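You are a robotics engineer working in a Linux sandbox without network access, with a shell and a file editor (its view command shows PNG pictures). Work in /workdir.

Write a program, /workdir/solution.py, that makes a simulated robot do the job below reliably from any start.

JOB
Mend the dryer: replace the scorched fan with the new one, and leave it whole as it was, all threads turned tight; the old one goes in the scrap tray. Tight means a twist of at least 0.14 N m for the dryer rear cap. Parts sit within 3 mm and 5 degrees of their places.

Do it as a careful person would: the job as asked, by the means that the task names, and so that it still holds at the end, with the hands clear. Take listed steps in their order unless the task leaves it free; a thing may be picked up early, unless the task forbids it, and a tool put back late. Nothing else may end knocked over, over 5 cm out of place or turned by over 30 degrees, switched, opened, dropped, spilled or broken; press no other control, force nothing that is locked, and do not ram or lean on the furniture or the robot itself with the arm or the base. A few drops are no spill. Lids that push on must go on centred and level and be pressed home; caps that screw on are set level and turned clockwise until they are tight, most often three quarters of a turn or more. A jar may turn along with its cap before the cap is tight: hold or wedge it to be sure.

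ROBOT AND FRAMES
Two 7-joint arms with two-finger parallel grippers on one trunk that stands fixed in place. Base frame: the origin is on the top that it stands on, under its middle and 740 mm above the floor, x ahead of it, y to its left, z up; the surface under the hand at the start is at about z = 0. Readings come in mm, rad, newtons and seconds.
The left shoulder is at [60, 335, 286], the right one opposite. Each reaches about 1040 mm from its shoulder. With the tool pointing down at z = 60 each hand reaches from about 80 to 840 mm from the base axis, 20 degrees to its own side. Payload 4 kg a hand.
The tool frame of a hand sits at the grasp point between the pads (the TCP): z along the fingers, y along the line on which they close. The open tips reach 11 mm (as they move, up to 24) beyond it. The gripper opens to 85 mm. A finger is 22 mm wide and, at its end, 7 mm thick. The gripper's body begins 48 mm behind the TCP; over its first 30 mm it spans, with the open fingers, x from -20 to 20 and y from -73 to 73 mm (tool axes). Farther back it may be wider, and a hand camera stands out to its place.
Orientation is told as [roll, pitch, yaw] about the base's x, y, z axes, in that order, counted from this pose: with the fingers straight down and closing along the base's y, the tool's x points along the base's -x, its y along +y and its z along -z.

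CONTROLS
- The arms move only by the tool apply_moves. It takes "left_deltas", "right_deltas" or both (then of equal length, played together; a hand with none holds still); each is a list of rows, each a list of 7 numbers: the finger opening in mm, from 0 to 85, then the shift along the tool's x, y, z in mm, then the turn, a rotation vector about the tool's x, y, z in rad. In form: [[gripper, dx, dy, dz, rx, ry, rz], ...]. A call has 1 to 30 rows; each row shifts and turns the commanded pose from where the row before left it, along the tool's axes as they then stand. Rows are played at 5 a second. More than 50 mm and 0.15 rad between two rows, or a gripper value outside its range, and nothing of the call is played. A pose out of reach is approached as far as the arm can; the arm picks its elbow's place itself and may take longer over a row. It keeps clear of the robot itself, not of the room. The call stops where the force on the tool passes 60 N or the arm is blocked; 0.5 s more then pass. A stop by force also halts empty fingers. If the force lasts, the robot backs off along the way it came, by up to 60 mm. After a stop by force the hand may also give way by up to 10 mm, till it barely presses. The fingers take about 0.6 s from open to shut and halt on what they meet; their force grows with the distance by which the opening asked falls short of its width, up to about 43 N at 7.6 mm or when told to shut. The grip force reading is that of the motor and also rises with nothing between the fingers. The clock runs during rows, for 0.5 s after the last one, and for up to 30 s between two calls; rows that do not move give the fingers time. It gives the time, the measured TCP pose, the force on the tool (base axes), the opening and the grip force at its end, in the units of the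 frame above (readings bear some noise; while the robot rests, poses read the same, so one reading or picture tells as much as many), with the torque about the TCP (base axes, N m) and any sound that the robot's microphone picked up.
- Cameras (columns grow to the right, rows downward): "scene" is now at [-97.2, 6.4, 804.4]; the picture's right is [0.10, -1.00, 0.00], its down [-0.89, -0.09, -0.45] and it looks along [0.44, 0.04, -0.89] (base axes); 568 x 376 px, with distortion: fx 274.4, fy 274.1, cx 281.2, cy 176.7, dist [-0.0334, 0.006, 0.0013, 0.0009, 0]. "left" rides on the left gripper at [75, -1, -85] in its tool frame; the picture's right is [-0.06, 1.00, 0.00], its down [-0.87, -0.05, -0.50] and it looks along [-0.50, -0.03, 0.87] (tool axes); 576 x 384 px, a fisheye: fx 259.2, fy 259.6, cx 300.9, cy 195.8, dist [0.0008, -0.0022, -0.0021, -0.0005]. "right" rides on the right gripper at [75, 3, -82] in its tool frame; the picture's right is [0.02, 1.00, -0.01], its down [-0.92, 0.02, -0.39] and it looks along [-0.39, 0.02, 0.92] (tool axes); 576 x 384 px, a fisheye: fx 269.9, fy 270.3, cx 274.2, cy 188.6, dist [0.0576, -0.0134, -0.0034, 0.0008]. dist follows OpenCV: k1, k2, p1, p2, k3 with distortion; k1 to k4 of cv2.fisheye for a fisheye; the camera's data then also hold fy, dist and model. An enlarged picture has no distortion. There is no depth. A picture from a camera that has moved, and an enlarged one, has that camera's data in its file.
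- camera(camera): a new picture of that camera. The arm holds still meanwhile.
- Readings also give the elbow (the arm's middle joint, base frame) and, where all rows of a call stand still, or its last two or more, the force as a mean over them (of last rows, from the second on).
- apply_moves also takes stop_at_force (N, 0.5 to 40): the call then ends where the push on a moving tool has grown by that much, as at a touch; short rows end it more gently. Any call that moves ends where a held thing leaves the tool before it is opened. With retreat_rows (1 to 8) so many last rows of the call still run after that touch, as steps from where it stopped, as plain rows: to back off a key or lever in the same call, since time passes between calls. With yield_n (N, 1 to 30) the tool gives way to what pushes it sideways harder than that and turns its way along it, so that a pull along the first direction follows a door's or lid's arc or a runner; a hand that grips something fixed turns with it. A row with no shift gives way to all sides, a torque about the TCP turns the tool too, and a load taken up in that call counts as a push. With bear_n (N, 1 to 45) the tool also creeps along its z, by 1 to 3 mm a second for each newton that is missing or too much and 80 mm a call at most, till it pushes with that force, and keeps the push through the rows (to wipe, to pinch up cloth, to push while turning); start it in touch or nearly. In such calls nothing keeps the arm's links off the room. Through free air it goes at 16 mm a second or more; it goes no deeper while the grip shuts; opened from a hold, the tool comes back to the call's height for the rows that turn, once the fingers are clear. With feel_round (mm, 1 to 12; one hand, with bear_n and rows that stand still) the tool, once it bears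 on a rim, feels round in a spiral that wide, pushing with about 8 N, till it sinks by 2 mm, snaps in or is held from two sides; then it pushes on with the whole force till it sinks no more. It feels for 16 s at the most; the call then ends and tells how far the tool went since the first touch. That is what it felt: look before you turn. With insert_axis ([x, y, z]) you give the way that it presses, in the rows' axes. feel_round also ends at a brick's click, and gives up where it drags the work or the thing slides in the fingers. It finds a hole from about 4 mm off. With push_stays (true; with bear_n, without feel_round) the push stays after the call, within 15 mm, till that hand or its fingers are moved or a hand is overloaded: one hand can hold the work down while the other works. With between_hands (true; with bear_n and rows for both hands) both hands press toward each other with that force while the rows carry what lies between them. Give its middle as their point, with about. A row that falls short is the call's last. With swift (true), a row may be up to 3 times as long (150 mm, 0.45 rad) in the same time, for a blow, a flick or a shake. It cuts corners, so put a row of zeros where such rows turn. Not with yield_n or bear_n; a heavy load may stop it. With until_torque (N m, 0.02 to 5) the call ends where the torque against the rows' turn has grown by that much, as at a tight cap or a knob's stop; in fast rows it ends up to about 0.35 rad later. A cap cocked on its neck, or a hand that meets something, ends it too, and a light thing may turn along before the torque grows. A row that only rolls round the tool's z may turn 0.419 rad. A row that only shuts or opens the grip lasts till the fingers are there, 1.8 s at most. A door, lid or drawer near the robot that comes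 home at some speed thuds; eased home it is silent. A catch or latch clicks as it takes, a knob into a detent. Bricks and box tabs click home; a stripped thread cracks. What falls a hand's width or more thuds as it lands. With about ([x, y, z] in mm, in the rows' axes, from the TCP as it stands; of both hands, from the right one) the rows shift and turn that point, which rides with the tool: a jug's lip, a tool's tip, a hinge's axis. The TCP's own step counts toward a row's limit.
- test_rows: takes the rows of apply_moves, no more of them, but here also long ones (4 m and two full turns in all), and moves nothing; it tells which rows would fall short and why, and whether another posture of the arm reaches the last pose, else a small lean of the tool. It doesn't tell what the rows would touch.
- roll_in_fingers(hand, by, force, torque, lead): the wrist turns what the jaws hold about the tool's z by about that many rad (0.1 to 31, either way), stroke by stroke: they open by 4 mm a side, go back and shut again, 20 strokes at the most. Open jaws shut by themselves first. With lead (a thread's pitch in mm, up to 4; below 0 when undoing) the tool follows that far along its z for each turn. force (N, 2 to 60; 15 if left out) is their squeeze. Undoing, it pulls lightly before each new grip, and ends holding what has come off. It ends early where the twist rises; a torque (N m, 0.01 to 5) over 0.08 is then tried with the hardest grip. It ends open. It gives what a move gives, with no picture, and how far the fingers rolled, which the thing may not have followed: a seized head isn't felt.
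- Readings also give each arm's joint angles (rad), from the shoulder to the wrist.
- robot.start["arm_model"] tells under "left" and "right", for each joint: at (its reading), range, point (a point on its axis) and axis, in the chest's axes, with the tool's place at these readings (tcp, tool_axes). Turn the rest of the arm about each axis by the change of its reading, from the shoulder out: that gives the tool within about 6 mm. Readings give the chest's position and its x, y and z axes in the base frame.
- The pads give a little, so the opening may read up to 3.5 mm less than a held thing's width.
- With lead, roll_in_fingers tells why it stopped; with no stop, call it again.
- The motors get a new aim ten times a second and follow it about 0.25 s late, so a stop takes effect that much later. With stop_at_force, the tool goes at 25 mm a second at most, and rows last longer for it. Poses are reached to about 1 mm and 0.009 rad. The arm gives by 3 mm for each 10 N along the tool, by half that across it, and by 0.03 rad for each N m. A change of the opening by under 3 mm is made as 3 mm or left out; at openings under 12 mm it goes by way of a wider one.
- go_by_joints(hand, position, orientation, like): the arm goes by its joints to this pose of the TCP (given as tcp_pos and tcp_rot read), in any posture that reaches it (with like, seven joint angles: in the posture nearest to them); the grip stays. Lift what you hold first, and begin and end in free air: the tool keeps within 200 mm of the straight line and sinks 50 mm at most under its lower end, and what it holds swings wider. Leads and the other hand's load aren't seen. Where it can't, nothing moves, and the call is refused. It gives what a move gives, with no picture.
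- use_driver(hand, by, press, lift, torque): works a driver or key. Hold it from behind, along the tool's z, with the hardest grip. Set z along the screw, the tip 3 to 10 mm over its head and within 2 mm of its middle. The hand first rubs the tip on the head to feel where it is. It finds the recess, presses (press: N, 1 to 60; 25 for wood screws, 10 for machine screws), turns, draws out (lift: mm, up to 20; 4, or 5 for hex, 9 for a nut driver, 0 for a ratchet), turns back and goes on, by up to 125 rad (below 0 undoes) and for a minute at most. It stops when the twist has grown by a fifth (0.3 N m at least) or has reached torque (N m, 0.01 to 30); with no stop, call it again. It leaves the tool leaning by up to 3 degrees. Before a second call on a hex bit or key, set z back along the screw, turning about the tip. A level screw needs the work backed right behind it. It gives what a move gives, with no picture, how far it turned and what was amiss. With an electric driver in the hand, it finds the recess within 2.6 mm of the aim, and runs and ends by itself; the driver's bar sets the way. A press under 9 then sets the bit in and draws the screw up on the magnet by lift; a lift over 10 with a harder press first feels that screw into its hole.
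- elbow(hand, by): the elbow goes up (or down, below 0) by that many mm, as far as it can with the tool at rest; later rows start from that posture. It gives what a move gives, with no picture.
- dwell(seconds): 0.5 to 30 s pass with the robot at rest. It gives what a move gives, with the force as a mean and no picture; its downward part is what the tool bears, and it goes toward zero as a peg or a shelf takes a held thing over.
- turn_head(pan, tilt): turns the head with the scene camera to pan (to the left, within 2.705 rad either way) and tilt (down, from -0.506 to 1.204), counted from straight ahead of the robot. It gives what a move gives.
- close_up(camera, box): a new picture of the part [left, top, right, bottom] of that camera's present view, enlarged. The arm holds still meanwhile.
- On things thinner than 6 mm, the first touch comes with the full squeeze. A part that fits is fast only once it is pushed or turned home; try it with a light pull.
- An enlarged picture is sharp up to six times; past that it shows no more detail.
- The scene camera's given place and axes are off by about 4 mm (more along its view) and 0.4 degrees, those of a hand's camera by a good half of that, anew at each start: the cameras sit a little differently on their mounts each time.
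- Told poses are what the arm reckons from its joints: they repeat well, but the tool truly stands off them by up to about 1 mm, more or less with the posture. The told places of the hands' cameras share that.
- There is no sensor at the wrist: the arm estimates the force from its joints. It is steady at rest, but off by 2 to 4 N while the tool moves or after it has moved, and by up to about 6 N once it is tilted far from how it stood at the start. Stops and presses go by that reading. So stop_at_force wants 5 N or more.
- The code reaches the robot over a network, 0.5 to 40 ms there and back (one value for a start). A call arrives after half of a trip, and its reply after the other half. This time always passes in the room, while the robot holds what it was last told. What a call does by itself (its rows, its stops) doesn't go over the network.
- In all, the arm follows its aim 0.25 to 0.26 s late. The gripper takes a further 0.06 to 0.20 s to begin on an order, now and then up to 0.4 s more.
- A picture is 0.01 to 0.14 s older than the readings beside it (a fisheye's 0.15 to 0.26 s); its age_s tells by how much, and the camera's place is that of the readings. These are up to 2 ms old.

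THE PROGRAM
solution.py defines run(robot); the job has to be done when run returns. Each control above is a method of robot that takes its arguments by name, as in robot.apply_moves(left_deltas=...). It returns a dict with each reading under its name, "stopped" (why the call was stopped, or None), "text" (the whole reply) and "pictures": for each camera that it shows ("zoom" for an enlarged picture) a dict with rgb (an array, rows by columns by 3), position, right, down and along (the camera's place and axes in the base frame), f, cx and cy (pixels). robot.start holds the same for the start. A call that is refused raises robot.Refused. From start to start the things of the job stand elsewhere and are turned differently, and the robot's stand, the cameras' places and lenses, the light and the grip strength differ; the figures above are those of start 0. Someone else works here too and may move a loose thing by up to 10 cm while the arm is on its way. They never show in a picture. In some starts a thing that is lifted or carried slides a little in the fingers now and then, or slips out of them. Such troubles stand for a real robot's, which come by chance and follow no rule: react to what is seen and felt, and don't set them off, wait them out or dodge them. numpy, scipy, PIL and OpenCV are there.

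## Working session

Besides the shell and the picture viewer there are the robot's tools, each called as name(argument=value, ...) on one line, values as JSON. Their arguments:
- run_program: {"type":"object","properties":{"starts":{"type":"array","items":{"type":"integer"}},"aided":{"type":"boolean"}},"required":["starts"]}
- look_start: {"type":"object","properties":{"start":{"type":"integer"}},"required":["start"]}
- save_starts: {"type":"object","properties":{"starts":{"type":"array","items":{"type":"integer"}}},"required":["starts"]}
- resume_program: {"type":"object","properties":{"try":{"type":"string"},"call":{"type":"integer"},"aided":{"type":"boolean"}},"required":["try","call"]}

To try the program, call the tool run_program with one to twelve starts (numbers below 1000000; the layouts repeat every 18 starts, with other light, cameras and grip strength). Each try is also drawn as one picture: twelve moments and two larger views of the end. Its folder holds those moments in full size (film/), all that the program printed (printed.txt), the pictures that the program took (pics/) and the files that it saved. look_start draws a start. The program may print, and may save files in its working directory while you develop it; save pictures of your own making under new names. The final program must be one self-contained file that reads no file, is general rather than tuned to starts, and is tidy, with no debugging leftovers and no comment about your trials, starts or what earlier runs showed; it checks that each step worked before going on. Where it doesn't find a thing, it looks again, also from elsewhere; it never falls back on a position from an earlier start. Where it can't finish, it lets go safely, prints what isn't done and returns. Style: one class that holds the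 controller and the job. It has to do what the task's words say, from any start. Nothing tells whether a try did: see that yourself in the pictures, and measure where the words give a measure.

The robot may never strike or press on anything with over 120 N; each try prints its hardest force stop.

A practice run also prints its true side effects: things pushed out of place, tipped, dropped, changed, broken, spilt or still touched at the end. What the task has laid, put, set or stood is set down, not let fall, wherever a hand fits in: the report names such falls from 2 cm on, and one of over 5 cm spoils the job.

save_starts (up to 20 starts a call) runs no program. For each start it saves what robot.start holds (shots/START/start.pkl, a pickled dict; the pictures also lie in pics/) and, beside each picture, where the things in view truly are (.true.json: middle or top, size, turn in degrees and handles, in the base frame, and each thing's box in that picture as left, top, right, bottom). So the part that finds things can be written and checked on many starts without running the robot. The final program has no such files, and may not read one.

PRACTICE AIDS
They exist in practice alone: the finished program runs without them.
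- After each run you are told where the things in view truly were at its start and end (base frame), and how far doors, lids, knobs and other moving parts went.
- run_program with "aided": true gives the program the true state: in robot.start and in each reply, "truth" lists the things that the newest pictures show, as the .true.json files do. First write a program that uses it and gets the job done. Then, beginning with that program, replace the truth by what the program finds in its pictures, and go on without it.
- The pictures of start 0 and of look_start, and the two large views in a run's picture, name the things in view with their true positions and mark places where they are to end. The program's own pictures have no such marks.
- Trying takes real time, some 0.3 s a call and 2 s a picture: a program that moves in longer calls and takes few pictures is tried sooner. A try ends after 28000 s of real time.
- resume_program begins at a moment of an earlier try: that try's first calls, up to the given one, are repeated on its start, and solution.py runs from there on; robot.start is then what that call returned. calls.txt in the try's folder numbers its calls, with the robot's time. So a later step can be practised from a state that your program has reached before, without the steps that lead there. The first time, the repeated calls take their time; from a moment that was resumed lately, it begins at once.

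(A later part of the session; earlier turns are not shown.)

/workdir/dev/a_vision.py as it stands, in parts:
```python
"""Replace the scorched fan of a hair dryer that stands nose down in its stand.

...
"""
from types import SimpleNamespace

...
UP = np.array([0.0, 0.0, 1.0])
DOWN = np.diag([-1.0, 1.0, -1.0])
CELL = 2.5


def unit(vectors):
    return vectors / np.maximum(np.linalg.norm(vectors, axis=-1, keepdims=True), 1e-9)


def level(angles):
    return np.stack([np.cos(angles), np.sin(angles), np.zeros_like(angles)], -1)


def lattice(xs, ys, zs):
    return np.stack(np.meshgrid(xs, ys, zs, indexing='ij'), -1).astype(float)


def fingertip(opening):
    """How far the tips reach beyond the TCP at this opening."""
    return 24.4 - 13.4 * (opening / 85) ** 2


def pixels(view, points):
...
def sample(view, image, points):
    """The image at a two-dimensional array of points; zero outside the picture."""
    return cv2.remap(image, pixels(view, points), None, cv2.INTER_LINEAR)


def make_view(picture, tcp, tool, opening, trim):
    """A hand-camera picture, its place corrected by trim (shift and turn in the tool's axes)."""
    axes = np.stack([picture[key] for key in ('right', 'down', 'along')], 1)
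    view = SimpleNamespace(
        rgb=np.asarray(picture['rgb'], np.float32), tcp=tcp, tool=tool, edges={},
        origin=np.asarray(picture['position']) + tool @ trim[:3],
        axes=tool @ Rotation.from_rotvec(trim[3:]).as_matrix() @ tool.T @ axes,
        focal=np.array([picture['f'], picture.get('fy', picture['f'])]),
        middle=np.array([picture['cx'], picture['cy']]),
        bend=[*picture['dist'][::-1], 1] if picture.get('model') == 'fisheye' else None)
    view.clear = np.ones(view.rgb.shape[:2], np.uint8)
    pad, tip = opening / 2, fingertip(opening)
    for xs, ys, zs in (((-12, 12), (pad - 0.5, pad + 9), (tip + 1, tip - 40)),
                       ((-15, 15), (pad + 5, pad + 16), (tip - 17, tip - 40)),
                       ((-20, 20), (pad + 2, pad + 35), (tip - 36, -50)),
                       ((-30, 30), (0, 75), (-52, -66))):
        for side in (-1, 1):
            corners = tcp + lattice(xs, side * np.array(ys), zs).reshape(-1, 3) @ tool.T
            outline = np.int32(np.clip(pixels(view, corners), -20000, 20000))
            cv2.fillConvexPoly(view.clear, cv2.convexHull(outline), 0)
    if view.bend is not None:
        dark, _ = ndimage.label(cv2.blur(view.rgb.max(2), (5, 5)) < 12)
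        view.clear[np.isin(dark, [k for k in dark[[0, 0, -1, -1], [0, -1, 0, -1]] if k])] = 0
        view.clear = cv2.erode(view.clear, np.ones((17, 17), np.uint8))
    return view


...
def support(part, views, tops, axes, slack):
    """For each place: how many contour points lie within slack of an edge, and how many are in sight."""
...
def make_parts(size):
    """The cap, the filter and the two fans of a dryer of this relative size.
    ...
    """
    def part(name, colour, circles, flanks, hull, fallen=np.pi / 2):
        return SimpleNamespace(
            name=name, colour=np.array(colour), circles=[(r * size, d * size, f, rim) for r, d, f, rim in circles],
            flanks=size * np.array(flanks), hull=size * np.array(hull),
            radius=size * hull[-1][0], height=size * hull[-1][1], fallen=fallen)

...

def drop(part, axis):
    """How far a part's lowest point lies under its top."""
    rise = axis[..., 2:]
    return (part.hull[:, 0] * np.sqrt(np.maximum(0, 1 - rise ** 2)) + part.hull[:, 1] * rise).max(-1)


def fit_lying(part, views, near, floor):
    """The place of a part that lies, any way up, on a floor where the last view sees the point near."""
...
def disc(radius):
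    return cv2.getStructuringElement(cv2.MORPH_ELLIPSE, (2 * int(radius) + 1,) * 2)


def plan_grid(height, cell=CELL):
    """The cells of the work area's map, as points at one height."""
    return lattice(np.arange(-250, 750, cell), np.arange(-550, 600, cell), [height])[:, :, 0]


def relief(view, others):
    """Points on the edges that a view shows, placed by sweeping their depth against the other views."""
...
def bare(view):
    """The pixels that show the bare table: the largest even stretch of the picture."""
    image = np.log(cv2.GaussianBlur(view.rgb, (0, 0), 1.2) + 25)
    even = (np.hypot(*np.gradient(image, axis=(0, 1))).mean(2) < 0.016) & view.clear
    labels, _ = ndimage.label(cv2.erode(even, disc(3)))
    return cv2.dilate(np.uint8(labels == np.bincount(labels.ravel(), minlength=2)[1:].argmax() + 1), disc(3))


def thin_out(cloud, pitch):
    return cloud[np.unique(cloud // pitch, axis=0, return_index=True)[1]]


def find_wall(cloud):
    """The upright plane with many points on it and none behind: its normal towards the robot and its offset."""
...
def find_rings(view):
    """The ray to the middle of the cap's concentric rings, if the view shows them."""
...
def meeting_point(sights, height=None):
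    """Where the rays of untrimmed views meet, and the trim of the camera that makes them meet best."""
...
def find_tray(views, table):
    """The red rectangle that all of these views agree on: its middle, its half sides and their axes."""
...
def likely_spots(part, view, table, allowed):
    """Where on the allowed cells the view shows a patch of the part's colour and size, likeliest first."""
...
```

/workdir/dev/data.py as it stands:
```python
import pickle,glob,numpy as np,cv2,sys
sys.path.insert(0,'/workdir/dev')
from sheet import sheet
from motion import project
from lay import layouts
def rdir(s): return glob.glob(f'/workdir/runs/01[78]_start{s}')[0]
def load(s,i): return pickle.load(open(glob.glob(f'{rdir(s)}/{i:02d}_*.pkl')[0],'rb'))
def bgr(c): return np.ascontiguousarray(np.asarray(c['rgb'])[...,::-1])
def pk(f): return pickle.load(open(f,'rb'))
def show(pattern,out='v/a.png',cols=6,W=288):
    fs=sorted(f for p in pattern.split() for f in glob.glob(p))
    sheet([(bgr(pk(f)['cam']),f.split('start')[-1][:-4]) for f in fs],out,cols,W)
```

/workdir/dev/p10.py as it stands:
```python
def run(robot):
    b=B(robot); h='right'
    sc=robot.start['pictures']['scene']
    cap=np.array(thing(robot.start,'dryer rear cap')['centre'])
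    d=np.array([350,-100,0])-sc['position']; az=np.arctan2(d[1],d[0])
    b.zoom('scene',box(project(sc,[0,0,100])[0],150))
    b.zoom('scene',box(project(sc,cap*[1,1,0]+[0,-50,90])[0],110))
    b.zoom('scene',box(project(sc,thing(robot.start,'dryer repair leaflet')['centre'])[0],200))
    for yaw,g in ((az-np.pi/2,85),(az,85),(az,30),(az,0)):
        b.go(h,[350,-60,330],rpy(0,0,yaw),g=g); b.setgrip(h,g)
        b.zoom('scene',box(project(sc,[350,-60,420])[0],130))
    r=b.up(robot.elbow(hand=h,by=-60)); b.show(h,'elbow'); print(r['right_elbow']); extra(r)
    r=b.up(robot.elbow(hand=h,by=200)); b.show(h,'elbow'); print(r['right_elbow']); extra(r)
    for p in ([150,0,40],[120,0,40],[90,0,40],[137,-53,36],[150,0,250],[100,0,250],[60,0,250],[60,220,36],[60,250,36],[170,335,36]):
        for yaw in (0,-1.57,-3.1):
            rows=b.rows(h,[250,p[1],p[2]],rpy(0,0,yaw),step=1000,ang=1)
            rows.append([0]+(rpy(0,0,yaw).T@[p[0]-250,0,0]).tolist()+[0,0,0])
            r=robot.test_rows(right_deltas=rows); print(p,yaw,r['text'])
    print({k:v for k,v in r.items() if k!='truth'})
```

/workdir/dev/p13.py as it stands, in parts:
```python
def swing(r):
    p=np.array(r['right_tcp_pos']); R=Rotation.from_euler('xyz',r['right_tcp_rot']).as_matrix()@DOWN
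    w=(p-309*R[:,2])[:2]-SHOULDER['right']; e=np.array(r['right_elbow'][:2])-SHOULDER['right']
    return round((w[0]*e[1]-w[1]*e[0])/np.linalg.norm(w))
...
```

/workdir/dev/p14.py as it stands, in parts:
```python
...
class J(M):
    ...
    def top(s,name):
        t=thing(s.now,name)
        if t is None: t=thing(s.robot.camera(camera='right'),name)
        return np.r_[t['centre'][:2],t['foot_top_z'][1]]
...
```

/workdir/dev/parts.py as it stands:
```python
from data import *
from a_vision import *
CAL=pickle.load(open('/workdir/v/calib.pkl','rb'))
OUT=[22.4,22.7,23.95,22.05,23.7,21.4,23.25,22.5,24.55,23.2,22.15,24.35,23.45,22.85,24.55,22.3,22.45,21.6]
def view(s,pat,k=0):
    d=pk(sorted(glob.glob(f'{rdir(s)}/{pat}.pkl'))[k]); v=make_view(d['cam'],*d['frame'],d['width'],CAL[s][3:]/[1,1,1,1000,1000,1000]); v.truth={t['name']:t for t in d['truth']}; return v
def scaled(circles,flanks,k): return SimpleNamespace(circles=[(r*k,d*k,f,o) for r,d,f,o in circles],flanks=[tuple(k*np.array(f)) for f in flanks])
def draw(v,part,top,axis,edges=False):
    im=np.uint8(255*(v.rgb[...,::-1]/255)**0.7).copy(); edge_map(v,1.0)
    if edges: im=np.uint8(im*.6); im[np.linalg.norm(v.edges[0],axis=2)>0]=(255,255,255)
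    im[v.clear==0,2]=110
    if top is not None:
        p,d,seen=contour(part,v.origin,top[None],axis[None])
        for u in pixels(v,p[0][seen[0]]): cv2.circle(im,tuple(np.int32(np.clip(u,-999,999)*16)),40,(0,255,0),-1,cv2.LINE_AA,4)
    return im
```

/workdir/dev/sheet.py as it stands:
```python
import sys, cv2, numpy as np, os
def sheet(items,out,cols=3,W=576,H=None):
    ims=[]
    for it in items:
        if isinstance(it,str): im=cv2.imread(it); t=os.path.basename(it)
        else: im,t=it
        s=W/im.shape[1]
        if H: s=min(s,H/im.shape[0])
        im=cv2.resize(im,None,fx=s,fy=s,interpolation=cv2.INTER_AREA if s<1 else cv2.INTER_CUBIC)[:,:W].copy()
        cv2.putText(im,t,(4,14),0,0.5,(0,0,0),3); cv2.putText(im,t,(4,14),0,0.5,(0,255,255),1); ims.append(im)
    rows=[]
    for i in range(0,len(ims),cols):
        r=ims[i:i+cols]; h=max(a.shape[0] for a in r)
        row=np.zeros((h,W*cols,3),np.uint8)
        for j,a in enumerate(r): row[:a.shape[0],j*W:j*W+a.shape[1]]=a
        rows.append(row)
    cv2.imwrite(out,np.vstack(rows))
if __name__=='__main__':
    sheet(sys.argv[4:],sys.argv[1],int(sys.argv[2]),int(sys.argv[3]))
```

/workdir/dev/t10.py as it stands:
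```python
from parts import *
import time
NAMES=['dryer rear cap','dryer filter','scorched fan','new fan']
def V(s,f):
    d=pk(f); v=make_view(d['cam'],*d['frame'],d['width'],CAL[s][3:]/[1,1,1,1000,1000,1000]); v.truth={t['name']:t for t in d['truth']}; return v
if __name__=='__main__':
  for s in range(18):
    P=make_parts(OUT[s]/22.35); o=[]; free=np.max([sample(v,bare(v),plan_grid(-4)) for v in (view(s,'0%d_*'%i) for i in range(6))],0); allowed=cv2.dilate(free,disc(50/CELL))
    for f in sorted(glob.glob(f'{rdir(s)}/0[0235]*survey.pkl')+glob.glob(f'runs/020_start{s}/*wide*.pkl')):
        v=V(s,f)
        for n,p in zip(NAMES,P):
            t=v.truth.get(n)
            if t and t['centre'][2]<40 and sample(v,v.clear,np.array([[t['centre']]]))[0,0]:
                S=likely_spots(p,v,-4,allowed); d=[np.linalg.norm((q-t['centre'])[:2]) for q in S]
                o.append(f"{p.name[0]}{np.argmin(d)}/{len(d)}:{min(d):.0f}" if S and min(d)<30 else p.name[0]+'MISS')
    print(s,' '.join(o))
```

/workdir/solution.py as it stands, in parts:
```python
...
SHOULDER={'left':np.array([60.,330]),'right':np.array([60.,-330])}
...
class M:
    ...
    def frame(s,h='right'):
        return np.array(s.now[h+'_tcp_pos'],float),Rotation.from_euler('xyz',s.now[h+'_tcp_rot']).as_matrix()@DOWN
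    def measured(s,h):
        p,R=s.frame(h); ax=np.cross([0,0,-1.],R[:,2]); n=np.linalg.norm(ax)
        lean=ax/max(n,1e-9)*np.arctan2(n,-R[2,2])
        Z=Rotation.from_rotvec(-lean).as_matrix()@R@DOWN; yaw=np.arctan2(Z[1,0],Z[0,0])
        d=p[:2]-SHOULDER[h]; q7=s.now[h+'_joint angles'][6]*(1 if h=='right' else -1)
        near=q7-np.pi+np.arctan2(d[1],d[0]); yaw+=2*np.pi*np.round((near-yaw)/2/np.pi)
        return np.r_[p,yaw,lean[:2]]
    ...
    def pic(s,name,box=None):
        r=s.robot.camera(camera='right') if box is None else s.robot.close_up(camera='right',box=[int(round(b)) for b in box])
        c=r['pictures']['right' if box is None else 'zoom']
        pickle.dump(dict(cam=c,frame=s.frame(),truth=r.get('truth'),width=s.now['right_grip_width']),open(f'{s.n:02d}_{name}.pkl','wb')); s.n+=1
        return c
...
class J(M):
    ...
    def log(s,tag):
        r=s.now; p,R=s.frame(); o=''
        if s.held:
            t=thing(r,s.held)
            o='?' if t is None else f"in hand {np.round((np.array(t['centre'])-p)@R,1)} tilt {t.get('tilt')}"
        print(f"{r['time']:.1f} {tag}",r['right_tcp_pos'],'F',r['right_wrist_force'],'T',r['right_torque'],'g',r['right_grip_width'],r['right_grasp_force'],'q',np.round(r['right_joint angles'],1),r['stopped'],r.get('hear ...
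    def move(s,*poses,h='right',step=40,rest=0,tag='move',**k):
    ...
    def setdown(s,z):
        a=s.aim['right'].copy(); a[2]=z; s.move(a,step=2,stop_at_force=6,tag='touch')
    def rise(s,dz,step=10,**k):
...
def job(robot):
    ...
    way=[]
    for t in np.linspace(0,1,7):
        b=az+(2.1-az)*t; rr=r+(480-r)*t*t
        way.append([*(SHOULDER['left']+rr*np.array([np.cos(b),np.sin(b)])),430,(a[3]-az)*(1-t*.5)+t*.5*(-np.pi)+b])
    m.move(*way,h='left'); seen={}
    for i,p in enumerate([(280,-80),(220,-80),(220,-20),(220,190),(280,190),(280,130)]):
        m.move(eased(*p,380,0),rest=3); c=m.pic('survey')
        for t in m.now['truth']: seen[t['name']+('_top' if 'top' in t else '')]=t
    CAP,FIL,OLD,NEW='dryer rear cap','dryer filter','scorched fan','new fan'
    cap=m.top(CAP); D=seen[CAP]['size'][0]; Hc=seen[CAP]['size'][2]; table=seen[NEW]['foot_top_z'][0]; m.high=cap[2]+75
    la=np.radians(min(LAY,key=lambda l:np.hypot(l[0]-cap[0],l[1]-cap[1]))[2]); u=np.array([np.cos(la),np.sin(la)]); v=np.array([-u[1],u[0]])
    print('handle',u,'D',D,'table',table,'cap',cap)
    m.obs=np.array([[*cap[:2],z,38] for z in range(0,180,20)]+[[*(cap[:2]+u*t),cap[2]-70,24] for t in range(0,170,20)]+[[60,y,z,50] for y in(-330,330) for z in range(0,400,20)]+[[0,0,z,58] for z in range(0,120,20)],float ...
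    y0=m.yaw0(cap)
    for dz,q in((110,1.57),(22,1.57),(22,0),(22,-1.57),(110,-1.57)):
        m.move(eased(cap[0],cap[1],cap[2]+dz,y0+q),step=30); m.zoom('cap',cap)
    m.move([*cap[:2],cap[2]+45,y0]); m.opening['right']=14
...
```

```bash
cd /workdir && cat > dev/t13.py <<'E'
from t10 import *
R={}
for s in range(18):
    P=make_parts(OUT[s]/22.35); c=CAL[s][:3]
    for pat in ('08_cap','*_filter','*_old','*newon','*filon','*capon'):
        v=view(s,pat); row=[]
        for p,d in zip(P[:3],(0,6,12)):
            b=fit(p,[v],c+np.outer(np.arange(-4,11,1.)-d,UP),UP,[.7*UP,[.2,0,0],[0,.2,0]],slack=.7,tries=2); row+=[b.share,b.top[2]-c[2]]
        R.setdefault(pat,[]).append(row)
np.set_printoptions(linewidth=200,suppress=True)
for k,r in R.items():
    r=np.array(r); j=np.median(r[:,::2],0).argmax(); print(k,'max others',[r[:,2*i].max().round(2) for i in range(3) if i!=j]); print(r[:,2*j].round(2)); print(r[:,2*j+1].round(1))
E
python dev/t13.py; grep -h "torque grew" -A1 runs/017_start[1-5]/printed.txt | sed -e 's/ q \[[^]]*\]//' | cut -c1-110; grep -h "roll 3.00" runs/017_start1/printed.txt | tail -7| sed -e 's/ q \[[^]]*\]//' | cut -c1-110;  grep -h "rise" runs/017_start1/printed.txt | sed -n '2,3p;10,16p' | sed -e 's/ q \[[^]]*\]//' | cut -c1-110
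```

```text
08_cap max others [np.float64(0.58), np.float64(0.33)]
[0.91 0.9  0.88 0.91 0.92 0.92 0.92 0.88 0.89 0.91 0.9  0.9  0.9  0.93 0.9  0.89 0.92 0.94]
[ 0.2 -0.4  0.2  0.3  0.  -1.3  0.5 -1.5 -0.2  0.   0.  -0.2  0.4  0.3  0.2 -0.3  0.1  0. ]
*_filter max others [np.float64(0.21), np.float64(0.2)]
[0.95 0.96 0.96 0.98 0.96 0.98 0.95 0.97 0.97 0.91 0.97 0.96 0.97 0.98 0.98 0.92 0.93 0.99]
[-5.9 -6.9 -5.  -5.5 -6.5 -7.3 -4.7 -5.8 -5.3 -5.1 -4.3 -6.3 -5.1 -5.6 -5.3 -6.7 -5.6 -4.7]
*_old max others [np.float64(0.4), np.float64(0.68)]
[0.9  0.88 0.89 0.9  0.86 0.95 0.9  0.92 0.89 0.83 0.9  0.88 0.87 0.9  0.89 0.89 0.85 0.92]
[-12.  -12.5 -10.8 -11.  -12.3 -13.6 -10.7 -11.4 -11.6 -10.6 -10.  -12.9 -10.9 -11.1 -10.9 -12.1 -10.8 -10.1]
*newon max others [np.float64(0.36), np.float64(0.9)]
[0.54 0.84 0.86 0.85 0.84 0.86 0.82 0.88 0.55 0.83 0.55 0.82 0.55 0.87 0.84 0.35 0.84 0.87]
[-11.7 -12.2 -10.7 -10.7 -12.2 -12.3 -10.3 -11.8  -6.6 -11.   -9.8 -12.5 -10.6 -11.1 -10.9 -15.1 -11.3  -9.8]
*filon max others [np.float64(0.27), np.float64(0.81)]
[0.97 0.98 0.42 0.77 0.56 0.97 0.52 0.95 0.95 0.9  0.95 0.96 0.95 0.98 0.96 0.76 0.92 0.97]
[ -6.   -6.5 -16.3  -1.7 -14.6  -7.3 -20.2  -5.5  -5.1  -4.8  -4.1  -6.8  -4.6  -5.   -5.1   7.5  -5.7  -4.3]
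*capon max others [np.float64(0.95), np.float64(0.31)]
[0.93 0.92 0.91 0.94 0.97 0.93 0.96 0.91 0.9  0.19 0.9  0.92 0.89 0.92 0.9  0.13 0.15 0.93]
[-1.6 -2.3 -0.5 -0.3 -1.1 -3.4 -0.2 -1.2  0.1 -3.6  0.1 -1.5  0.2 -0.7 -0.3  9.1 -6.8 -0. ]
377.8 roll 3.00 [195.2, 113.4, 179.6] F [-3.2, -0.1, 0.5] T [-0.14, 0.18, -0.3] g 58.5 48.6 stopped in row 15 
379.2 grip e[ 2.1 -0.8 -0.2] [197.3, 112.6, 179.4] F [0.2, 0.2, 0.9] T [-0.25, 0.09, -0.19] g 71.2 0.1 None No
--
365.1 roll 3.00 [215.8, 104.9, 182.1] F [4.0, 2.3, -0.2] T [-0.12, 0.17, 0.03] g 60.7 44.7 stopped in row 13 (
366.2 grip e[-1.7 -0.4  0. ] [214.1, 104.5, 182.1] F [2.2, 0.9, -0.4] T [-0.14, 0.22, -0.03] g 73.6 0.1 None N
--
348.3 roll 3.00 [346.0, 175.5, 168.8] F [-0.3, 4.5, 0.3] T [-0.04, -0.1, -0.24] g 56.4 40.5 stopped in row 5 (
349.9 grip e[ 0.   0.1 -0.1] [346.0, 175.6, 168.7] F [-0.6, -0.1, 0.4] T [-0.02, -0.16, -0.12] g 69.2 0.0 None
--
387.6 roll 3.00 [146.6, 99.0, 188.3] F [-0.5, -0.1, -0.7] T [0.19, 0.03, -0.24] g 60.4 43.1 stopped in row 3 (
388.8 grip e[ 1.  -0.8 -0.3] [147.6, 98.2, 188.0] F [0.6, -0.4, -0.6] T [0.03, -0.02, -0.04] g 73.2 0.2 None N
--
374.5 roll 3.00 [286.4, 139.5, 167.0] F [0.7, -1.0, 5.2] T [0.43, -0.02, -0.31] g 54.8 42.8 stopped in row 10 
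375.6 grip e[-0.6 -0.7 -0.2] [285.8, 138.8, 166.8] F [0.2, -1.4, 3.0] T [0.38, 0.14, -0.13] g 67.6 0.1 None No
303.6 roll 3.00 [197.6, 112.9, 185.6] F [5.7, 3.7, 3.0] T [-1.14, 0.25, -0.11] g 58.5 48.6 None None [] in han
315.7 roll 3.00 [197.9, 112.8, 185.2] F [6.1, -1.8, 9.3] T [-0.36, -0.19, 0.02] g 58.5 48.7 None None [] in ha
329.5 roll 3.00 [197.9, 112.9, 183.8] F [4.5, 1.3, 4.1] T [-0.17, -0.2, -0.01] g 58.8 49.1 None None [] in han
342.1 roll 3.00 [197.8, 112.8, 183.2] F [5.0, 0.7, 5.9] T [-0.49, -0.21, -0.19] g 58.0 48.0 None None [] in ha
354.1 roll 3.00 [197.4, 113.0, 182.4] F [5.0, -0.1, 6.3] T [-0.1, -0.15, -0.15] g 58.5 48.1 None None [] in ha
365.9 roll 3.00 [198.0, 112.8, 180.9] F [6.9, 2.4, 2.1] T [-0.84, 0.15, -0.21] g 58.5 48.4 None None [] in han
377.8 roll 3.00 [195.2, 113.4, 179.6] F [-3.2, -0.1, 0.5] T [-0.14, 0.18, -0.3] g 58.5 48.6 stopped in row 15 
53.6 rise e[ 0.2  0.2 -4.4] [196.2, 113.2, 181.6] F [0.5, 0.8, -12.4] T [-0.01, 0.08, -0.04] g 58.5 20.4 None 
54.3 rise e[ 0.2  0.3 -0.5] [196.2, 113.3, 181.5] F [0.7, -1.7, -2.8] T [-0.1, 0.16, -0.05] g 58.5 20.7 None N
95.7 rise e[-0.2  0.3 -4.5] [195.8, 113.3, 185.5] F [-2.0, 2.8, -10.8] T [0.0, 0.03, -0.23] g 58.8 23.4 None N
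96.5 rise e[-0.2  0.3 -0.6] [195.8, 113.3, 185.4] F [-2.2, 1.0, -2.7] T [-0.08, 0.06, -0.22] g 58.8 24.0 None 
106.1 rise e[ 0.4 -0.2  0. ] [196.4, 112.8, 191.0] F [1.7, -0.5, -0.6] T [-0.13, 0.27, 0.03] g 58.0 18.2 None 
107.7 rise e[ 0.3 -0.1 -0.4] [196.3, 112.9, 195.6] F [0.6, 0.1, -1.3] T [-0.21, 0.1, -0.18] g 58.0 18.7 None N
109.2 rise e[ 0.  -0.2  0.2] [196.0, 112.8, 246.2] F [0.8, -1.2, -0.6] T [0.03, 0.21, -0.16] g 58.0 18.8 None 
124.9 rise e[-0.8 -0.3  0.7] [300.2, -102.3, 99.7] F [0.1, -0.7, 0.0] T [-0.08, 0.05, -0.14] g 73.3 0.0 None N
139.7 rise e[ 0.3 -0.7  0. ] [196.3, 112.3, 195.0] F [0.0, -0.2, -0.7] T [-0.27, -0.05, -0.07] g 47.9 19.1 Non
```

```bash
cd /workdir && python -c "
import sys; sys.path.insert(0,'dev')
from data import *
show('runs/017_start[2346]/*filon.pkl runs/018_start9/*capon.pkl runs/018_start16/*capon.pkl',cols=6,W=230)
"; for s in 017_start2 017_start4; do grep -A16 FILPARK runs/$s/printed.txt | grep -v settle | sed -e 's/ q \[[^]]*\]//' -e 's/ T \[[^]]*\]//' | cut -c1-150 | sed -n '5,12p'; done
```

```text
239.4 down e[-1.5  0.6  0. ] [174.5, -201.4, 73.0] F [1.1, 0.3, 0.5] g 60.3 0.0 None None [] 
241.1 move e[-1.6  0.7  0.2] [174.4, -201.3, 73.2] F [1.1, 0.2, 0.5] g 60.3 0.1 None None [] 
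FILPARK [ 176. -202.] [ 176. -202.   24.]
242.4 grip e[-1.6  0.7  0.2] [174.4, -201.3, 73.2] F [1.1, 0.4, 0.5] g 65.1 0.0 None None [] 
243.8 move e[-1.6  0.7 26.9] [174.4, -201.3, 51.9] F [0.9, -0.5, 0.3] g 65.1 0.1 None None ['right hand out of reach, approached as far as the arm can
244.9 grip e[ 0.   0.  -0.1] [174.4, -201.3, 51.8] F [0.9, -0.6, 0.4] g 47.4 0.0 None None [] 
247.2 rise e[0.2 0.2 0.3] [174.6, -201.1, 82.2] F [0.8, 0.8, 0.0] g 47.4 0.1 None None [] in hand [12.9  1.6 73.1] tilt 0
249.2 up e[-0.2  0.7  0.1] [174.2, -200.6, 269.1] F [0.7, 0.5, -0.3] g 47.4 0.1 None None [] in hand [ -0.6   2.  261.1] tilt 0
244.9 down e[-1.7 -0.8 -0.2] [153.3, -211.8, 79.8] F [1.5, -0.9, 0.0] g 60.0 0.1 None None [] 
246.6 move e[-1.7 -0.8  0. ] [153.3, -211.8, 80.0] F [1.5, -0.9, 0.0] g 60.0 0.2 None None [] 
FILPARK [ 155. -211.] [ 155. -211.   31.]
247.7 grip e[-1.7 -0.7  0. ] [153.3, -211.7, 80.0] F [1.1, 0.5, 0.2] g 64.0 0.0 None None [] 
248.7 move e[-1.7  0.1 28.8] [153.3, -210.9, 60.8] F [1.7, 0.1, 0.7] g 64.0 0.0 None None ['right hand out of reach, approached as far as the arm can'
249.8 grip e[0.1 0.  0. ] [153.4, -210.9, 60.8] F [1.6, 0.1, 0.6] g 46.7 0.0 None None [] 
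251.9 rise e[0.2 0.2 0. ] [153.5, -210.7, 90.8] F [-0.6, 1.3, 0.5] g 46.7 0.1 None None [] in hand [18.3  1.6 73.6] tilt 0
253.8 up e[-0.5 -1.3  0.5] [152.8, -212.2, 276.5] F [0.6, 0.7, -0.2] g 46.7 0.1 None None [] in hand [ -0.    1.  261.5] tilt 0
```

View /workdir/v/a.png

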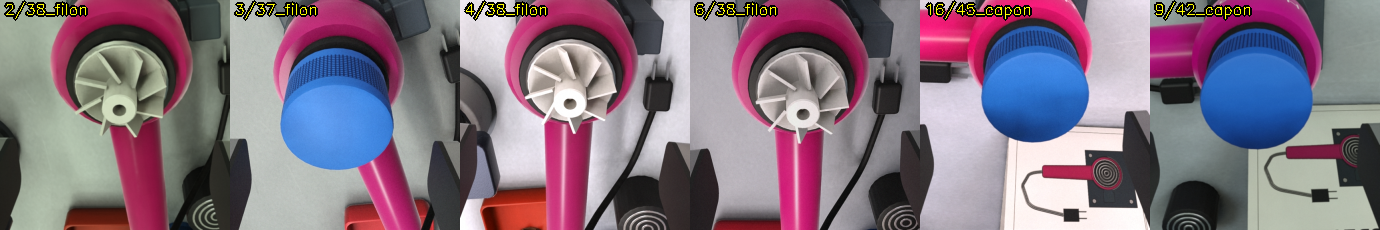

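```bash
cd /workdir && python - <<'E'
s=open('/workdir/dev/a_vision.py').read()
s=s.replace("from types import SimpleNamespace","import heapq\nfrom types import SimpleNamespace")
s=s.replace("CELL = 2.5\n",'''SHOULDER = {'left': np.array([60.0, 330.0, 286.0]), 'right': np.array([60.0, -330.0, 286.0])}
UPPER_ARM, FOREARM, HAND = 421, 314, 309
WRIST_NEAR, WRIST_FAR = 285, 700
LEANS = np.radians(np.arange(-40, 61, 10))
CELL = 2.5
LOOKOUT = 380
''')
a=s.index("    def part(name, colour"); b=s.index("def drop(")
s=s[:a]+'''    def part(name, colour, circles, flanks, hull, squeeze, fallen=np.pi / 2):
        return SimpleNamespace(
            name=name, is_fan='fan' in name, colour=np.array(colour), squeeze=squeeze, fallen=fallen,
            circles=[(r * size, d * size, facing, rim) for r, d, facing, rim in circles],
            flanks=size * np.array(flanks), hull=size * np.array(hull), radius=size * hull[-1][0],
            height=size * hull[-1][1], seat=None, place=None, on_dryer=name != 'new fan')

    rings = [(4.83 + 5.84 * i + side, 0, 1, False) for i in range(4) for side in (-1.03, 1.03)]
    cap = rings + [(28.4, 1.8, 1, True), (28.4, 41.8, -1, True), (26, 41.8, -1, False)]
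    cup = [(22.95, 0.3, 1, True), (23.55, 29, -1, True), (21, 29, -1, False)]
    fan = [(2.55, 0, 1, False), (6.7, 0, 1, True), (19.8, 18.6, 1, True), (2.7, 19.4, -1, False), (19.8, 19.4, -1, False)]
    fan_hull = [(6.8, 0), (19.8, 9), (19.8, 19.4)]
    return [part('cap', [(0, 0.5), (0.8, 1.3), (0.8, 1.5)], cap, [(28.6, 4, 41)], [(28.6, 0), (28.6, 41.8)], 6),
            part('filter', [(0.2, 1.5), (0, 0.85), (0, 0.55)], cup, [(23.5, 2, 28)], [(23.5, 0), (23.5, 29.2)], 4),
            part('old fan', [(0.06, 0.65), (1.3, 2.3), (1.6, 3.2)], fan, [], fan_hull, 15, 2.6),
            part('new fan', [(0.3, 1.9), (0.88, 1.25), (0.88, 1.4)], fan, [], fan_hull, 15, 2.6)]


def middle(part, place):
    return place.top - place.axis * part.height / 2


def has_colour(part, view, place):
    """Whether the view shows roughly the part's hue at this place."""
    patch = middle(part, place) + lattice(*[np.linspace(-0.4, 0.4, 9) * part.radius] * 2, [0])[:, :, 0] @ view.axes.T
    r, g, b = np.median(sample(view, view.rgb, patch), axis=(0, 1)) + 4
    return all(low / 1.3 < ratio < high * 1.3 for ratio, (low, high) in zip((r / g, r / b), part.colour[1:]))


def shows(view, part, place):
    (hits,), (count,) = support(part, [view], place.top[None], place.axis[None], 0.5)
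    return hits > 0.6 * max(count, 25) and has_colour(part, view, place)


'''+s[b:]
open('/workdir/dev/a_vision.py','w').write(s)
E
cat > dev/b_job.py <<'E'


def attitude(pose):
    return (Rotation.from_rotvec([*pose[4:], 0]) * Rotation.from_rotvec(pose[3] * UP)).as_matrix() @ DOWN


def make_pose(point, yaw, lean=0.0):
    """A pose that leans about the line on which the fingers close; a positive lean raises the camera."""
    return np.r_[point, yaw, -np.sin(yaw) * lean, np.cos(yaw) * lean]


def shifted(pose, shift):
    return np.r_[pose[:3] + shift, pose[3:]]


def backed(pose, distance):
    return shifted(pose, -distance * attitude(pose)[:, 2])


def easy_yaw(point, hand='right'):
    """The yaw at which the last joint stands in the middle of its range."""
    return np.arctan2(*(point[:2] - SHOULDER[hand][:2])[::-1]) - np.pi


def eased(pose):
    """The pose, leant as little as it takes to bring the wrist within reach."""
    out = unit((pose[:3] - SHOULDER['right']) * (1 - UP))
    hinge, extras = np.cross(UP, out), np.linspace(-0.7, 0.7, 141)
    wrists = pose[:3] - HAND * Rotation.from_rotvec(np.outer(extras, hinge)).apply(attitude(pose)[:, 2])
    reach = np.linalg.norm(wrists - SHOULDER['right'], axis=1)
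    extra = extras[np.argmin(np.abs(extras) + np.abs(reach - np.clip(reach, WRIST_NEAR, WRIST_FAR)))]
    return np.r_[pose[:4], pose[4:] + extra * hinge[:2]]


def within_reach(poses):
    """Whether the right arm, with its elbow up, follows these poses inside its joints' ranges."""
    for pose in poses:
        tool = attitude(pose)
        wrist = pose[:3] - HAND * tool[:, 2] - SHOULDER['right']
        reach = np.linalg.norm(wrist)
        if not WRIST_NEAR - 1 < reach < WRIST_FAR + 1:
            return False
        slope = np.arcsin(wrist[2] / reach) + np.arccos((UPPER_ARM ** 2 + reach ** 2 - FOREARM ** 2) / (2 * UPPER_ARM * reach))
        elbow = UPPER_ARM * (np.cos(slope) * unit(wrist * (1 - UP)) + np.sin(slope) * UP)
        x, y, z = unit(wrist - elbow) @ tool
        roll = np.unwrap([pose[3] - easy_yaw(pose), np.arctan2(y, x)])[1]
        if abs(roll) > 2.8 or not 0.2 < np.arccos(z) < 2.0:
            return False
    return True


def make_rows(poses, opening, step, turn):
    """The rows of apply_moves that lead from the first pose through the others."""
    rows, point, tool = [], poses[0][:3], attitude(poses[0])
    for first, last in zip(poses, poses[1:]):
        change = last - first
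        count = max(1, np.linalg.norm(change[:3]) / step, (abs(change[3]) + np.linalg.norm(change[4:])) / turn)
        for pose in np.linspace(first, last, int(np.ceil(count)) + 1)[1:]:
            shift = np.round((pose[:3] - point) @ tool, 1)
            spin = np.round(Rotation.from_matrix(tool.T @ attitude(pose)).as_rotvec(), 3)
            point, tool = point + tool @ shift, tool @ Rotation.from_rotvec(spin).as_matrix()
            rows.append([float(opening), *shift.tolist(), *spin.tolist()])
    return rows


def hand_boxes(opening):
    """The hand as boxes in the tool's axes, fingers first: x from and to, half y, z from and to, wanted gap."""
    tip = fingertip(opening)
    return np.array([(-11, 11, opening / 2 + 8, tip - 20, tip, 8), (-14, 14, opening / 2 + 16, -20, tip - 20, 12),
                     (-20, 20, 62 + 0.14 * opening, -90, -20, 25), (30, 98, 16, -120, -72, 25), (0, 80, 48, -170, -130, 30),
                     (-58, 40, 40, -135, -85, 25), (-42, 42, 42, -340, -135, 35)])


def rod(first, last, radius):
    """A row of balls (x, y, z, radius) between two points."""
    return np.linspace([*first, radius], [*last, radius], 2 + int(np.linalg.norm(np.subtract(last, first)) / (radius / 2 + 4)))


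def robot_body():
    """The arms' columns and the mast, as balls."""
    return np.vstack([rod(shoulder * (1 - UP), shoulder + 60 * UP, 58) for shoulder in SHOULDER.values()] + [
        rod((0, 0, 0), (0, 0, 60), 58), rod((35, 0, 105), (-130, 0, 105), 32), rod((-120, 0, 100), (-120, 0, 800), 45)])


class DryerRepair:
    """Opens the dryer, swaps its fan and closes it again. A step that goes wrong raises RuntimeError."""

    def __init__(self, robot):
        self.robot, self.now, self.heard = robot, robot.start, ''
        self.opening, self.trim = 85.0, np.zeros(6)
        self.first_view = self.view_of(robot.start['pictures']['right'])
        self.table, self.high = -4.0, LOOKOUT
        self.parts = self.cap, self.filter, self.old_fan, self.new_fan = make_parts(1)
        self.survey_views, self.obstacles = [], robot_body()
        self.dryer = self.wall = self.free = self.tray = self.held = None

    # The job

    def run(self):
        steps = [('find the dryer and the tray', self.get_ready),
                 ('take off the cap', lambda: self.lay_aside(self.cap)),
                 ('take off the filter', lambda: self.lay_aside(self.filter)),
                 ('put the scorched fan in the tray', self.scrap),
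                 ('press on the new fan', lambda: self.mount(self.new_fan, self.press_fan)),
                 ('put back the filter', lambda: self.mount(self.filter, lambda: self.bear(12))),
                 ('screw the cap on tight', lambda: self.mount(self.cap, self.screw_on)),
                 ('make sure that the scorched fan is still in the tray', self.scrap)]
        for done, (name, step) in enumerate(steps):
            if not self.attempt(name, step):
                self.attempt('put down what the hand holds', self.park)
                print('Not done: ' + '; '.join(name for name, _ in steps[done:]) + '.')
                return
        print('The dryer is mended.')

    def attempt(self, name, step):
        """Runs a step, which looks before it acts, until it works or has failed too often."""
        for tries in range(7):
            try:
                if tries:
                    self.withdraw()
                step()
                return True
            except (RuntimeError, self.robot.Refused) as trouble:
                print(f'Trying to {name}: {trouble}.')
        return False

    def get_ready(self):
        self.stow_left_arm()
        self.survey()
        self.measure_dryer()
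        self.map_room()

    def lay_aside(self, part):
        self.take_off(part)
        if self.held:
            self.park()
        else:
            self.locate(part)

    def scrap(self):
        fan = self.old_fan
        self.take_off(fan)
        if not self.held:
            if self.is_scrapped():
                return
            self.pick(fan)
        self.locate_tray()
        self.set_down([self.tray.middle + 4 * UP], self.tray_is_below)
        if not self.is_scrapped():
            raise RuntimeError('the fan lies outside the tray')

    def is_scrapped(self):
        self.locate_tray()
        self.locate(self.old_fan)
        off = middle(self.old_fan, self.old_fan.place) - self.tray.middle
        return (np.abs(self.tray.ways @ off) < self.tray.half - 12).all()

    def mount(self, part, fasten):
        """Fetches a part, lowers it onto the dryer, fastens it and sees that it sits where it should."""
        self.take_off(part)
        self.fetch(part)
        yaw = easy_yaw(self.dryer) + (1.5 if part is self.cap else 0)
        seated = make_pose(part.seat, yaw)
        seated = shifted(seated, -attitude(seated) @ self.held.top)
        above = part.height + 4
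        self.travel(shifted(seated, (above + 12) * UP))
        if self.has_slid():
            raise RuntimeError(f'the {part.name} has slid in the fingers')
        self.settle(shifted(seated, above * UP))
        part.on_dryer = True
        self.touch(above + 6)
        if self.pose()[2] > seated[2] + 10:
            self.bear(8, feel_round=3)
        if self.pose()[2] > seated[2] + 10:
            raise RuntimeError(f'the {part.name} does not go on')
        self.held = None
        fasten()
        self.let_go()
        place = self.look_into_dryer(part)
        if place is None or place.top[2] > part.seat[2] + 1.2:
            raise RuntimeError(f'the {part.name} is not home')

    def press_fan(self):
        self.heard = ''
        for force in (20, 32, 45):
            self.bear(force)
            if 'snap' in self.heard or 'click' in self.heard:
                return
        raise RuntimeError('the fan did not click home')

    def screw_on(self):
        """Turns the cap on stroke by stroke, till the twist stops two strokes running."""
        start, stops = easy_yaw(self.dryer) + 1.5, 0
        for _ in range(16):
            stopped = self.roll(3, 0.05 if stops else 0.12, bear_n=6, until_torque=0.5)
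            stops = stops + 1 if stopped else 0
            if stops >= 2 and start - self.pose()[3] < 0.6:
                return
            height = self.pose()[2]
            self.let_go()
            self.roll(self.pose()[3] - start, 0.19)
            self.settle(make_pose([*self.dryer[:2], height], start))
            self.clamp(self.cap, 2 * self.cap.radius)
        raise RuntimeError('the cap does not get tight')

    def unscrew(self):
        """Turns the gripped cap off stroke by stroke, till it follows a light pull."""
        start = self.pose()[3]
        for _ in range(16):
            self.roll(-3, 0.19, lead=2)
            height = self.pose()[2]
            for lift in (4, 8):
                self.shift(4 * UP, 2)
                if self.pose()[2] < height + lift - 2 or self.now['right_wrist_force'][2] < -8:
                    break
            else:
                return
            self.shift(-lift * UP, 2)
            self.let_go()
            self.roll(self.pose()[3] - start, 0.19)
            self.settle(make_pose([*self.dryer[:2], height], start))
            self.clamp(self.cap, 2 * self.cap.radius)
        raise RuntimeError('the cap does not come off')

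    def take_off(self, part):
        """Takes a part off the dryer, if it is there; the first look also tells where it belongs."""
        if self.held or not part.on_dryer:
            return
        part.place = self.look_into_dryer(part)
        if part.place is None:
            if part.seat is None:
                raise RuntimeError(f'the {part.name} is not to be seen in the dryer')
            part.on_dryer = False
            return
        if part.seat is None:
            part.seat = part.place.top
            self.new_fan.seat = self.old_fan.seat
        pose, width = self.grasp(part, easy_yaw(self.dryer) - (1.5 if part is self.cap else 0), 0)
        self.grip(width + 14)
        self.settle(backed(pose, 15))
        self.close_on(part, pose, width)
        if part is self.cap:
            self.unscrew()
        else:
            self.shift(20 * UP, 2)
        self.lift(part, pose)

    # Handling loose parts

    def fetch(self, part):
        """Gets a part upright and square into the hand, by way of a clear spot if it lies badly."""
        for _ in range(6):
            self.park()
            self.pick(part)
            if self.held.axis[2] < -0.999:
                return
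        raise RuntimeError(f'the {part.name} cannot be stood upright')

    def grasp(self, part, yaw, lean):
        """The pose and the width of a grip: a standing fan by its hub, all else across the wall."""
        top, axis = part.place.top, part.place.axis
        pose = make_pose(top, yaw, lean)
        across, _, along = attitude(pose).T
        if part.is_fan and axis[2] > 0.9:
            width, floor = 2 * part.hull[0, 0], top[2] - part.hull[1, 1] + 0.8
            tips = top - part.hull[1, 1] * UP + np.clip(25 * lean, -5, 5) * across
            tips[2] = floor + 11 * abs(np.sin(lean))
        else:
            width, floor = 2 * part.radius, top[2] - drop(part, axis) + 2
            tips = top - (0.77 if part.is_fan else 0.5) * part.height * axis + max(5, 0.2 * part.height) * along
            tips += along * max(0, floor + 11 * abs(np.sin(lean)) - tips[2]) / along[2]
        return make_pose(tips - fingertip(width) * along, yaw, lean), width

    def grasp_options(self, part):
        """The grips on a lying part with their costs; those that let the hand right it come cheaper."""
        axis, easy = part.place.axis, easy_yaw(part.place.top)
        tilt = np.arccos(np.clip(axis[2], -1, 1))
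        yaws = easy + np.arange(-2.55, 2.6, 0.15)
        if abs(axis[2]) < 0.97:
            yaws = [yaw for yaw in np.arctan2(axis[1], axis[0]) + np.pi * np.arange(-3, 3) if abs(yaw - easy) < 2.8]
        for yaw in yaws:
            for lean in LEANS:
                pose, _ = self.grasp(part, yaw, lean)
                x, _, z = axis @ attitude(pose)
                left = np.abs(np.arctan2(x, -z) - LEANS).min() - max(0, tilt - np.pi / 2)
                yield 0.03 * (yaw - easy) ** 2 + 0.5 * (lean != 0) + abs(lean) + 3 * (left > 0.1), [pose], (yaw, lean)

    def pick(self, part):
        views = [self.locate(part)]
        for _ in range(3):
            self.grip(85)
            guess, width = part.place, self.grasp(part, 0, 0)[1]
            yaw, lean = self.approach(self.grasp_options(part), width + 14, part, lambda pose: backed(pose, 55))
            views = [views[-1], self.zoom(middle(part, guess), 2 * part.radius + 45)]
            place = fit_lying(part, views, middle(part, guess), guess.top[2] - drop(part, guess.axis))
            if not shows(views[-1], part, place):
                raise RuntimeError(f'the {part.name} is no longer there')
            part.place = place
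            if np.linalg.norm(place.top - guess.top) < 10 and place.axis @ guess.axis > 0.99:
                break
        pose, width = self.grasp(part, yaw, lean)
        self.grip(width + 14)
        self.settle(backed(pose, 35))
        self.close_on(part, pose, width)
        self.lift(part, pose)

    def close_on(self, part, pose, width):
        if self.move([pose], 5, stop_at_force=10) and np.linalg.norm(self.pose()[:3] - pose[:3]) > 3:
            raise RuntimeError(f'the fingers met something on their way to the {part.name}')
        self.settle(pose)
        self.clamp(part, width)

    def lift(self, part, pose):
        """Takes up a part that was gripped in this pose, and notes how it sits in the hand."""
        tool = attitude(pose)
        top = (part.place.top - pose[:3]) @ tool * [1, 0, 1]
        self.held = SimpleNamespace(part=part, top=top, axis=part.place.axis @ tool, sight=None)
        part.on_dryer = False
        self.has_slid()
        self.shift(30 * UP, 8)

    def has_slid(self):
        """Looks at the held part and notes where it sits, if that is not where it was."""
        held, pose = self.held, self.pose()
        part, tool = held.part, attitude(pose)
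        top, axis = pose[:3] + tool @ held.top, tool @ held.axis
        view = self.zoom(top - axis * part.height / 2, 2 * part.radius + 35)
        offsets = lattice(np.arange(-10, 11, 2), [0], np.arange(-14, 15, 2)).reshape(-1, 3) @ tool.T
        place = fit(part, [view], top + offsets, axis, tool.T * [[1], [0.3], [1]], 0.03 * tool[:, 1])
        if np.linalg.norm(np.cross(place.top - top, unit(top - view.origin))) < 1.3 and place.axis @ axis > 0.995:
            return False
        held.top, held.axis = (place.top - pose[:3]) @ tool, place.axis @ tool
        return True

    def park(self):
        """Sets the held part, if any, down on a clear stretch of the table."""
        if not self.held:
            return
        grid = plan_grid(self.table)
        room = CELL * ndimage.distance_transform_edt(self.free)
        for x, y, _, radius in self.loose_things(self.held.part):
            room = np.minimum(room, np.hypot(grid[..., 0] - x, grid[..., 1] - y) - radius)
        reach = np.linalg.norm((grid - SHOULDER['right'])[..., :2], axis=2)
        merit = np.minimum(room, 100) - 0.05 * np.linalg.norm(grid - self.dryer, axis=2) - 0.5 * np.abs(reach - np.clip(reach, 360, 580))
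        merit[room < 42] = -np.inf
        spots = []
        while len(spots) < 8 and np.isfinite(merit.max()):
            spots.append(grid.reshape(-1, 3)[merit.argmax()])
            merit[np.linalg.norm(grid - spots[-1], axis=2) < 45] = -np.inf
        self.set_down(spots, lambda: True)

    def placing_options(self, spots):
        """The poses that rest the held part on one of the spots with their costs; upright comes cheapest."""
        held, part = self.held, self.held.part
        for rank, spot in enumerate(spots):
            for turn in np.arange(-2.4, 2.5, 0.2):
                for lean in LEANS:
                    yaw = easy_yaw(spot) + turn
                    tool = attitude(make_pose(spot, yaw, lean))
                    axis = tool @ held.axis
                    top = spot + axis * (1 - UP) * part.height / 2 + drop(part, axis) * UP
                    poses = [make_pose(top - tool @ held.top, yaw, lean)]
                    tilt = np.arctan2(-axis @ level(yaw), axis[2])
                    cost = 0.1 * rank + 0.03 * turn ** 2 + abs(lean)
                    if part is not self.old_fan:
                        cost += 3 * abs(tilt) + (0 if part.is_fan else 4 * abs(np.sin(2 * tilt)))
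                        if 1.3 < abs(tilt) < 2.9:
                            poses.append(make_pose(spot + 35 * UP, yaw, np.radians(-40 if tilt > 0 else 50)))
                    yield cost, poses, poses[0]

    def set_down(self, spots, is_ready):
        self.has_slid()
        held = self.held
        self.approach(self.placing_options(spots), self.now['right_grip_width'] + 14, held.part, lambda pose: shifted(pose, 40 * UP))
        if not is_ready():
            raise RuntimeError('what lies below has changed')
        height = self.pose()[2]
        self.touch(62)
        if height - self.pose()[2] < 22:
            raise RuntimeError('something is in the way below')
        pose = self.pose()
        held.part.place = SimpleNamespace(top=pose[:3] + attitude(pose) @ held.top, axis=attitude(pose) @ held.axis)
        held.part.on_dryer, self.held = False, None
        self.withdraw()

    # Looking

    def view_of(self, picture):
        pose = self.pose()
        return make_view(picture, pose[:3], attitude(pose), self.now['right_grip_width'], self.trim)

    def look(self):
        self.rest()
        view = self.view_of(self.robot.camera(camera='right')['pictures']['right'])
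        if self.held:
            part = self.held.part
            centre = view.tcp + view.tool @ middle(part, self.held)
            size = view.focal[0] * (part.radius + 8) / np.linalg.norm(centre - view.origin)
            cv2.circle(view.clear, np.int32(pixels(view, centre)), int(size), 0, -1)
        return view

    def zoom(self, point, field):
        """An enlarged view about field mm wide around a point."""
        self.rest()
        pose, first = self.pose(), self.first_view
        point = first.tcp + first.tool @ attitude(pose).T @ (point - pose[:3])
        half = np.clip(first.focal[0] * field / np.linalg.norm(point - first.origin) / 2, 40, 150)
        x, y = np.clip(pixels(first, point), half, np.array(first.clear.shape[::-1]) - half)
        box = [int(round(edge)) for edge in (x - half, y - half, x + half, y + half)]
        return self.view_of(self.robot.close_up(camera='right', box=box)['pictures']['zoom'])

    def survey(self):
        """Takes three pictures, an L apart, from each of four places over the table."""
        self.grip(85)
        self.trim, self.survey_views = np.zeros(6), []
        for x, y, yaw in ((220, -80, 0), (220, 130, 0), (220, 150, -1.57), (180, -110, -1.57)):
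            for dx, dy in ((60, 0), (0, 0), (0, 60)):
                self.move([eased(make_pose([x + dx, y + dy, LOOKOUT], yaw))])
                self.survey_views.append(self.look())

    def measure_dryer(self):
        """Finds the cap's top by sight from all round and by touch, and with it the camera's trim and the parts' size."""
        sights = [(view, ray) for view in self.survey_views if (ray := find_rings(view)) is not None]
        if len(sights) < 4:
            raise RuntimeError('the cap is not to be seen')
        top, _ = meeting_point(sights)
        model, sights, ranges = make_parts(1)[0], [], []
        for height, turn in ((110, 1.57), (25, 1.57), (25, 0), (25, -1.57), (110, -1.57)):
            self.move([eased(make_pose(top + height * UP, easy_yaw(top) + turn))])
            view = self.zoom(top, 90)
            ray = top - view.origin
            seeds = (ray + lattice(range(-8, 9), range(-8, 9), [0]).reshape(-1, 1, 3)) / np.arange(0.86, 1.2, 0.02)[:, None]
            place = fit(model, [view], view.origin + seeds.reshape(-1, 3), UP, [*(0.5 * view.axes.T[:2]), 0.01 * ray], slack=0.5, tries=1)
            if place.share < 0.6:
                raise RuntimeError('the cap is not where it seemed to be')
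            sights.append((view, unit(place.top - view.origin)))
            ranges.append(np.linalg.norm(place.top - view.origin))
        top, _ = meeting_point(sights)
        self.grip(14)
        self.settle(make_pose(top + 36 * UP, easy_yaw(top)))
        self.touch(24, 1)
        self.dryer, self.trim = meeting_point(sights, self.pose()[2] - fingertip(0))
        self.shift(20 * UP, 10)
        size = np.median([np.linalg.norm(self.dryer - view.origin - view.tool @ self.trim[:3]) / distance
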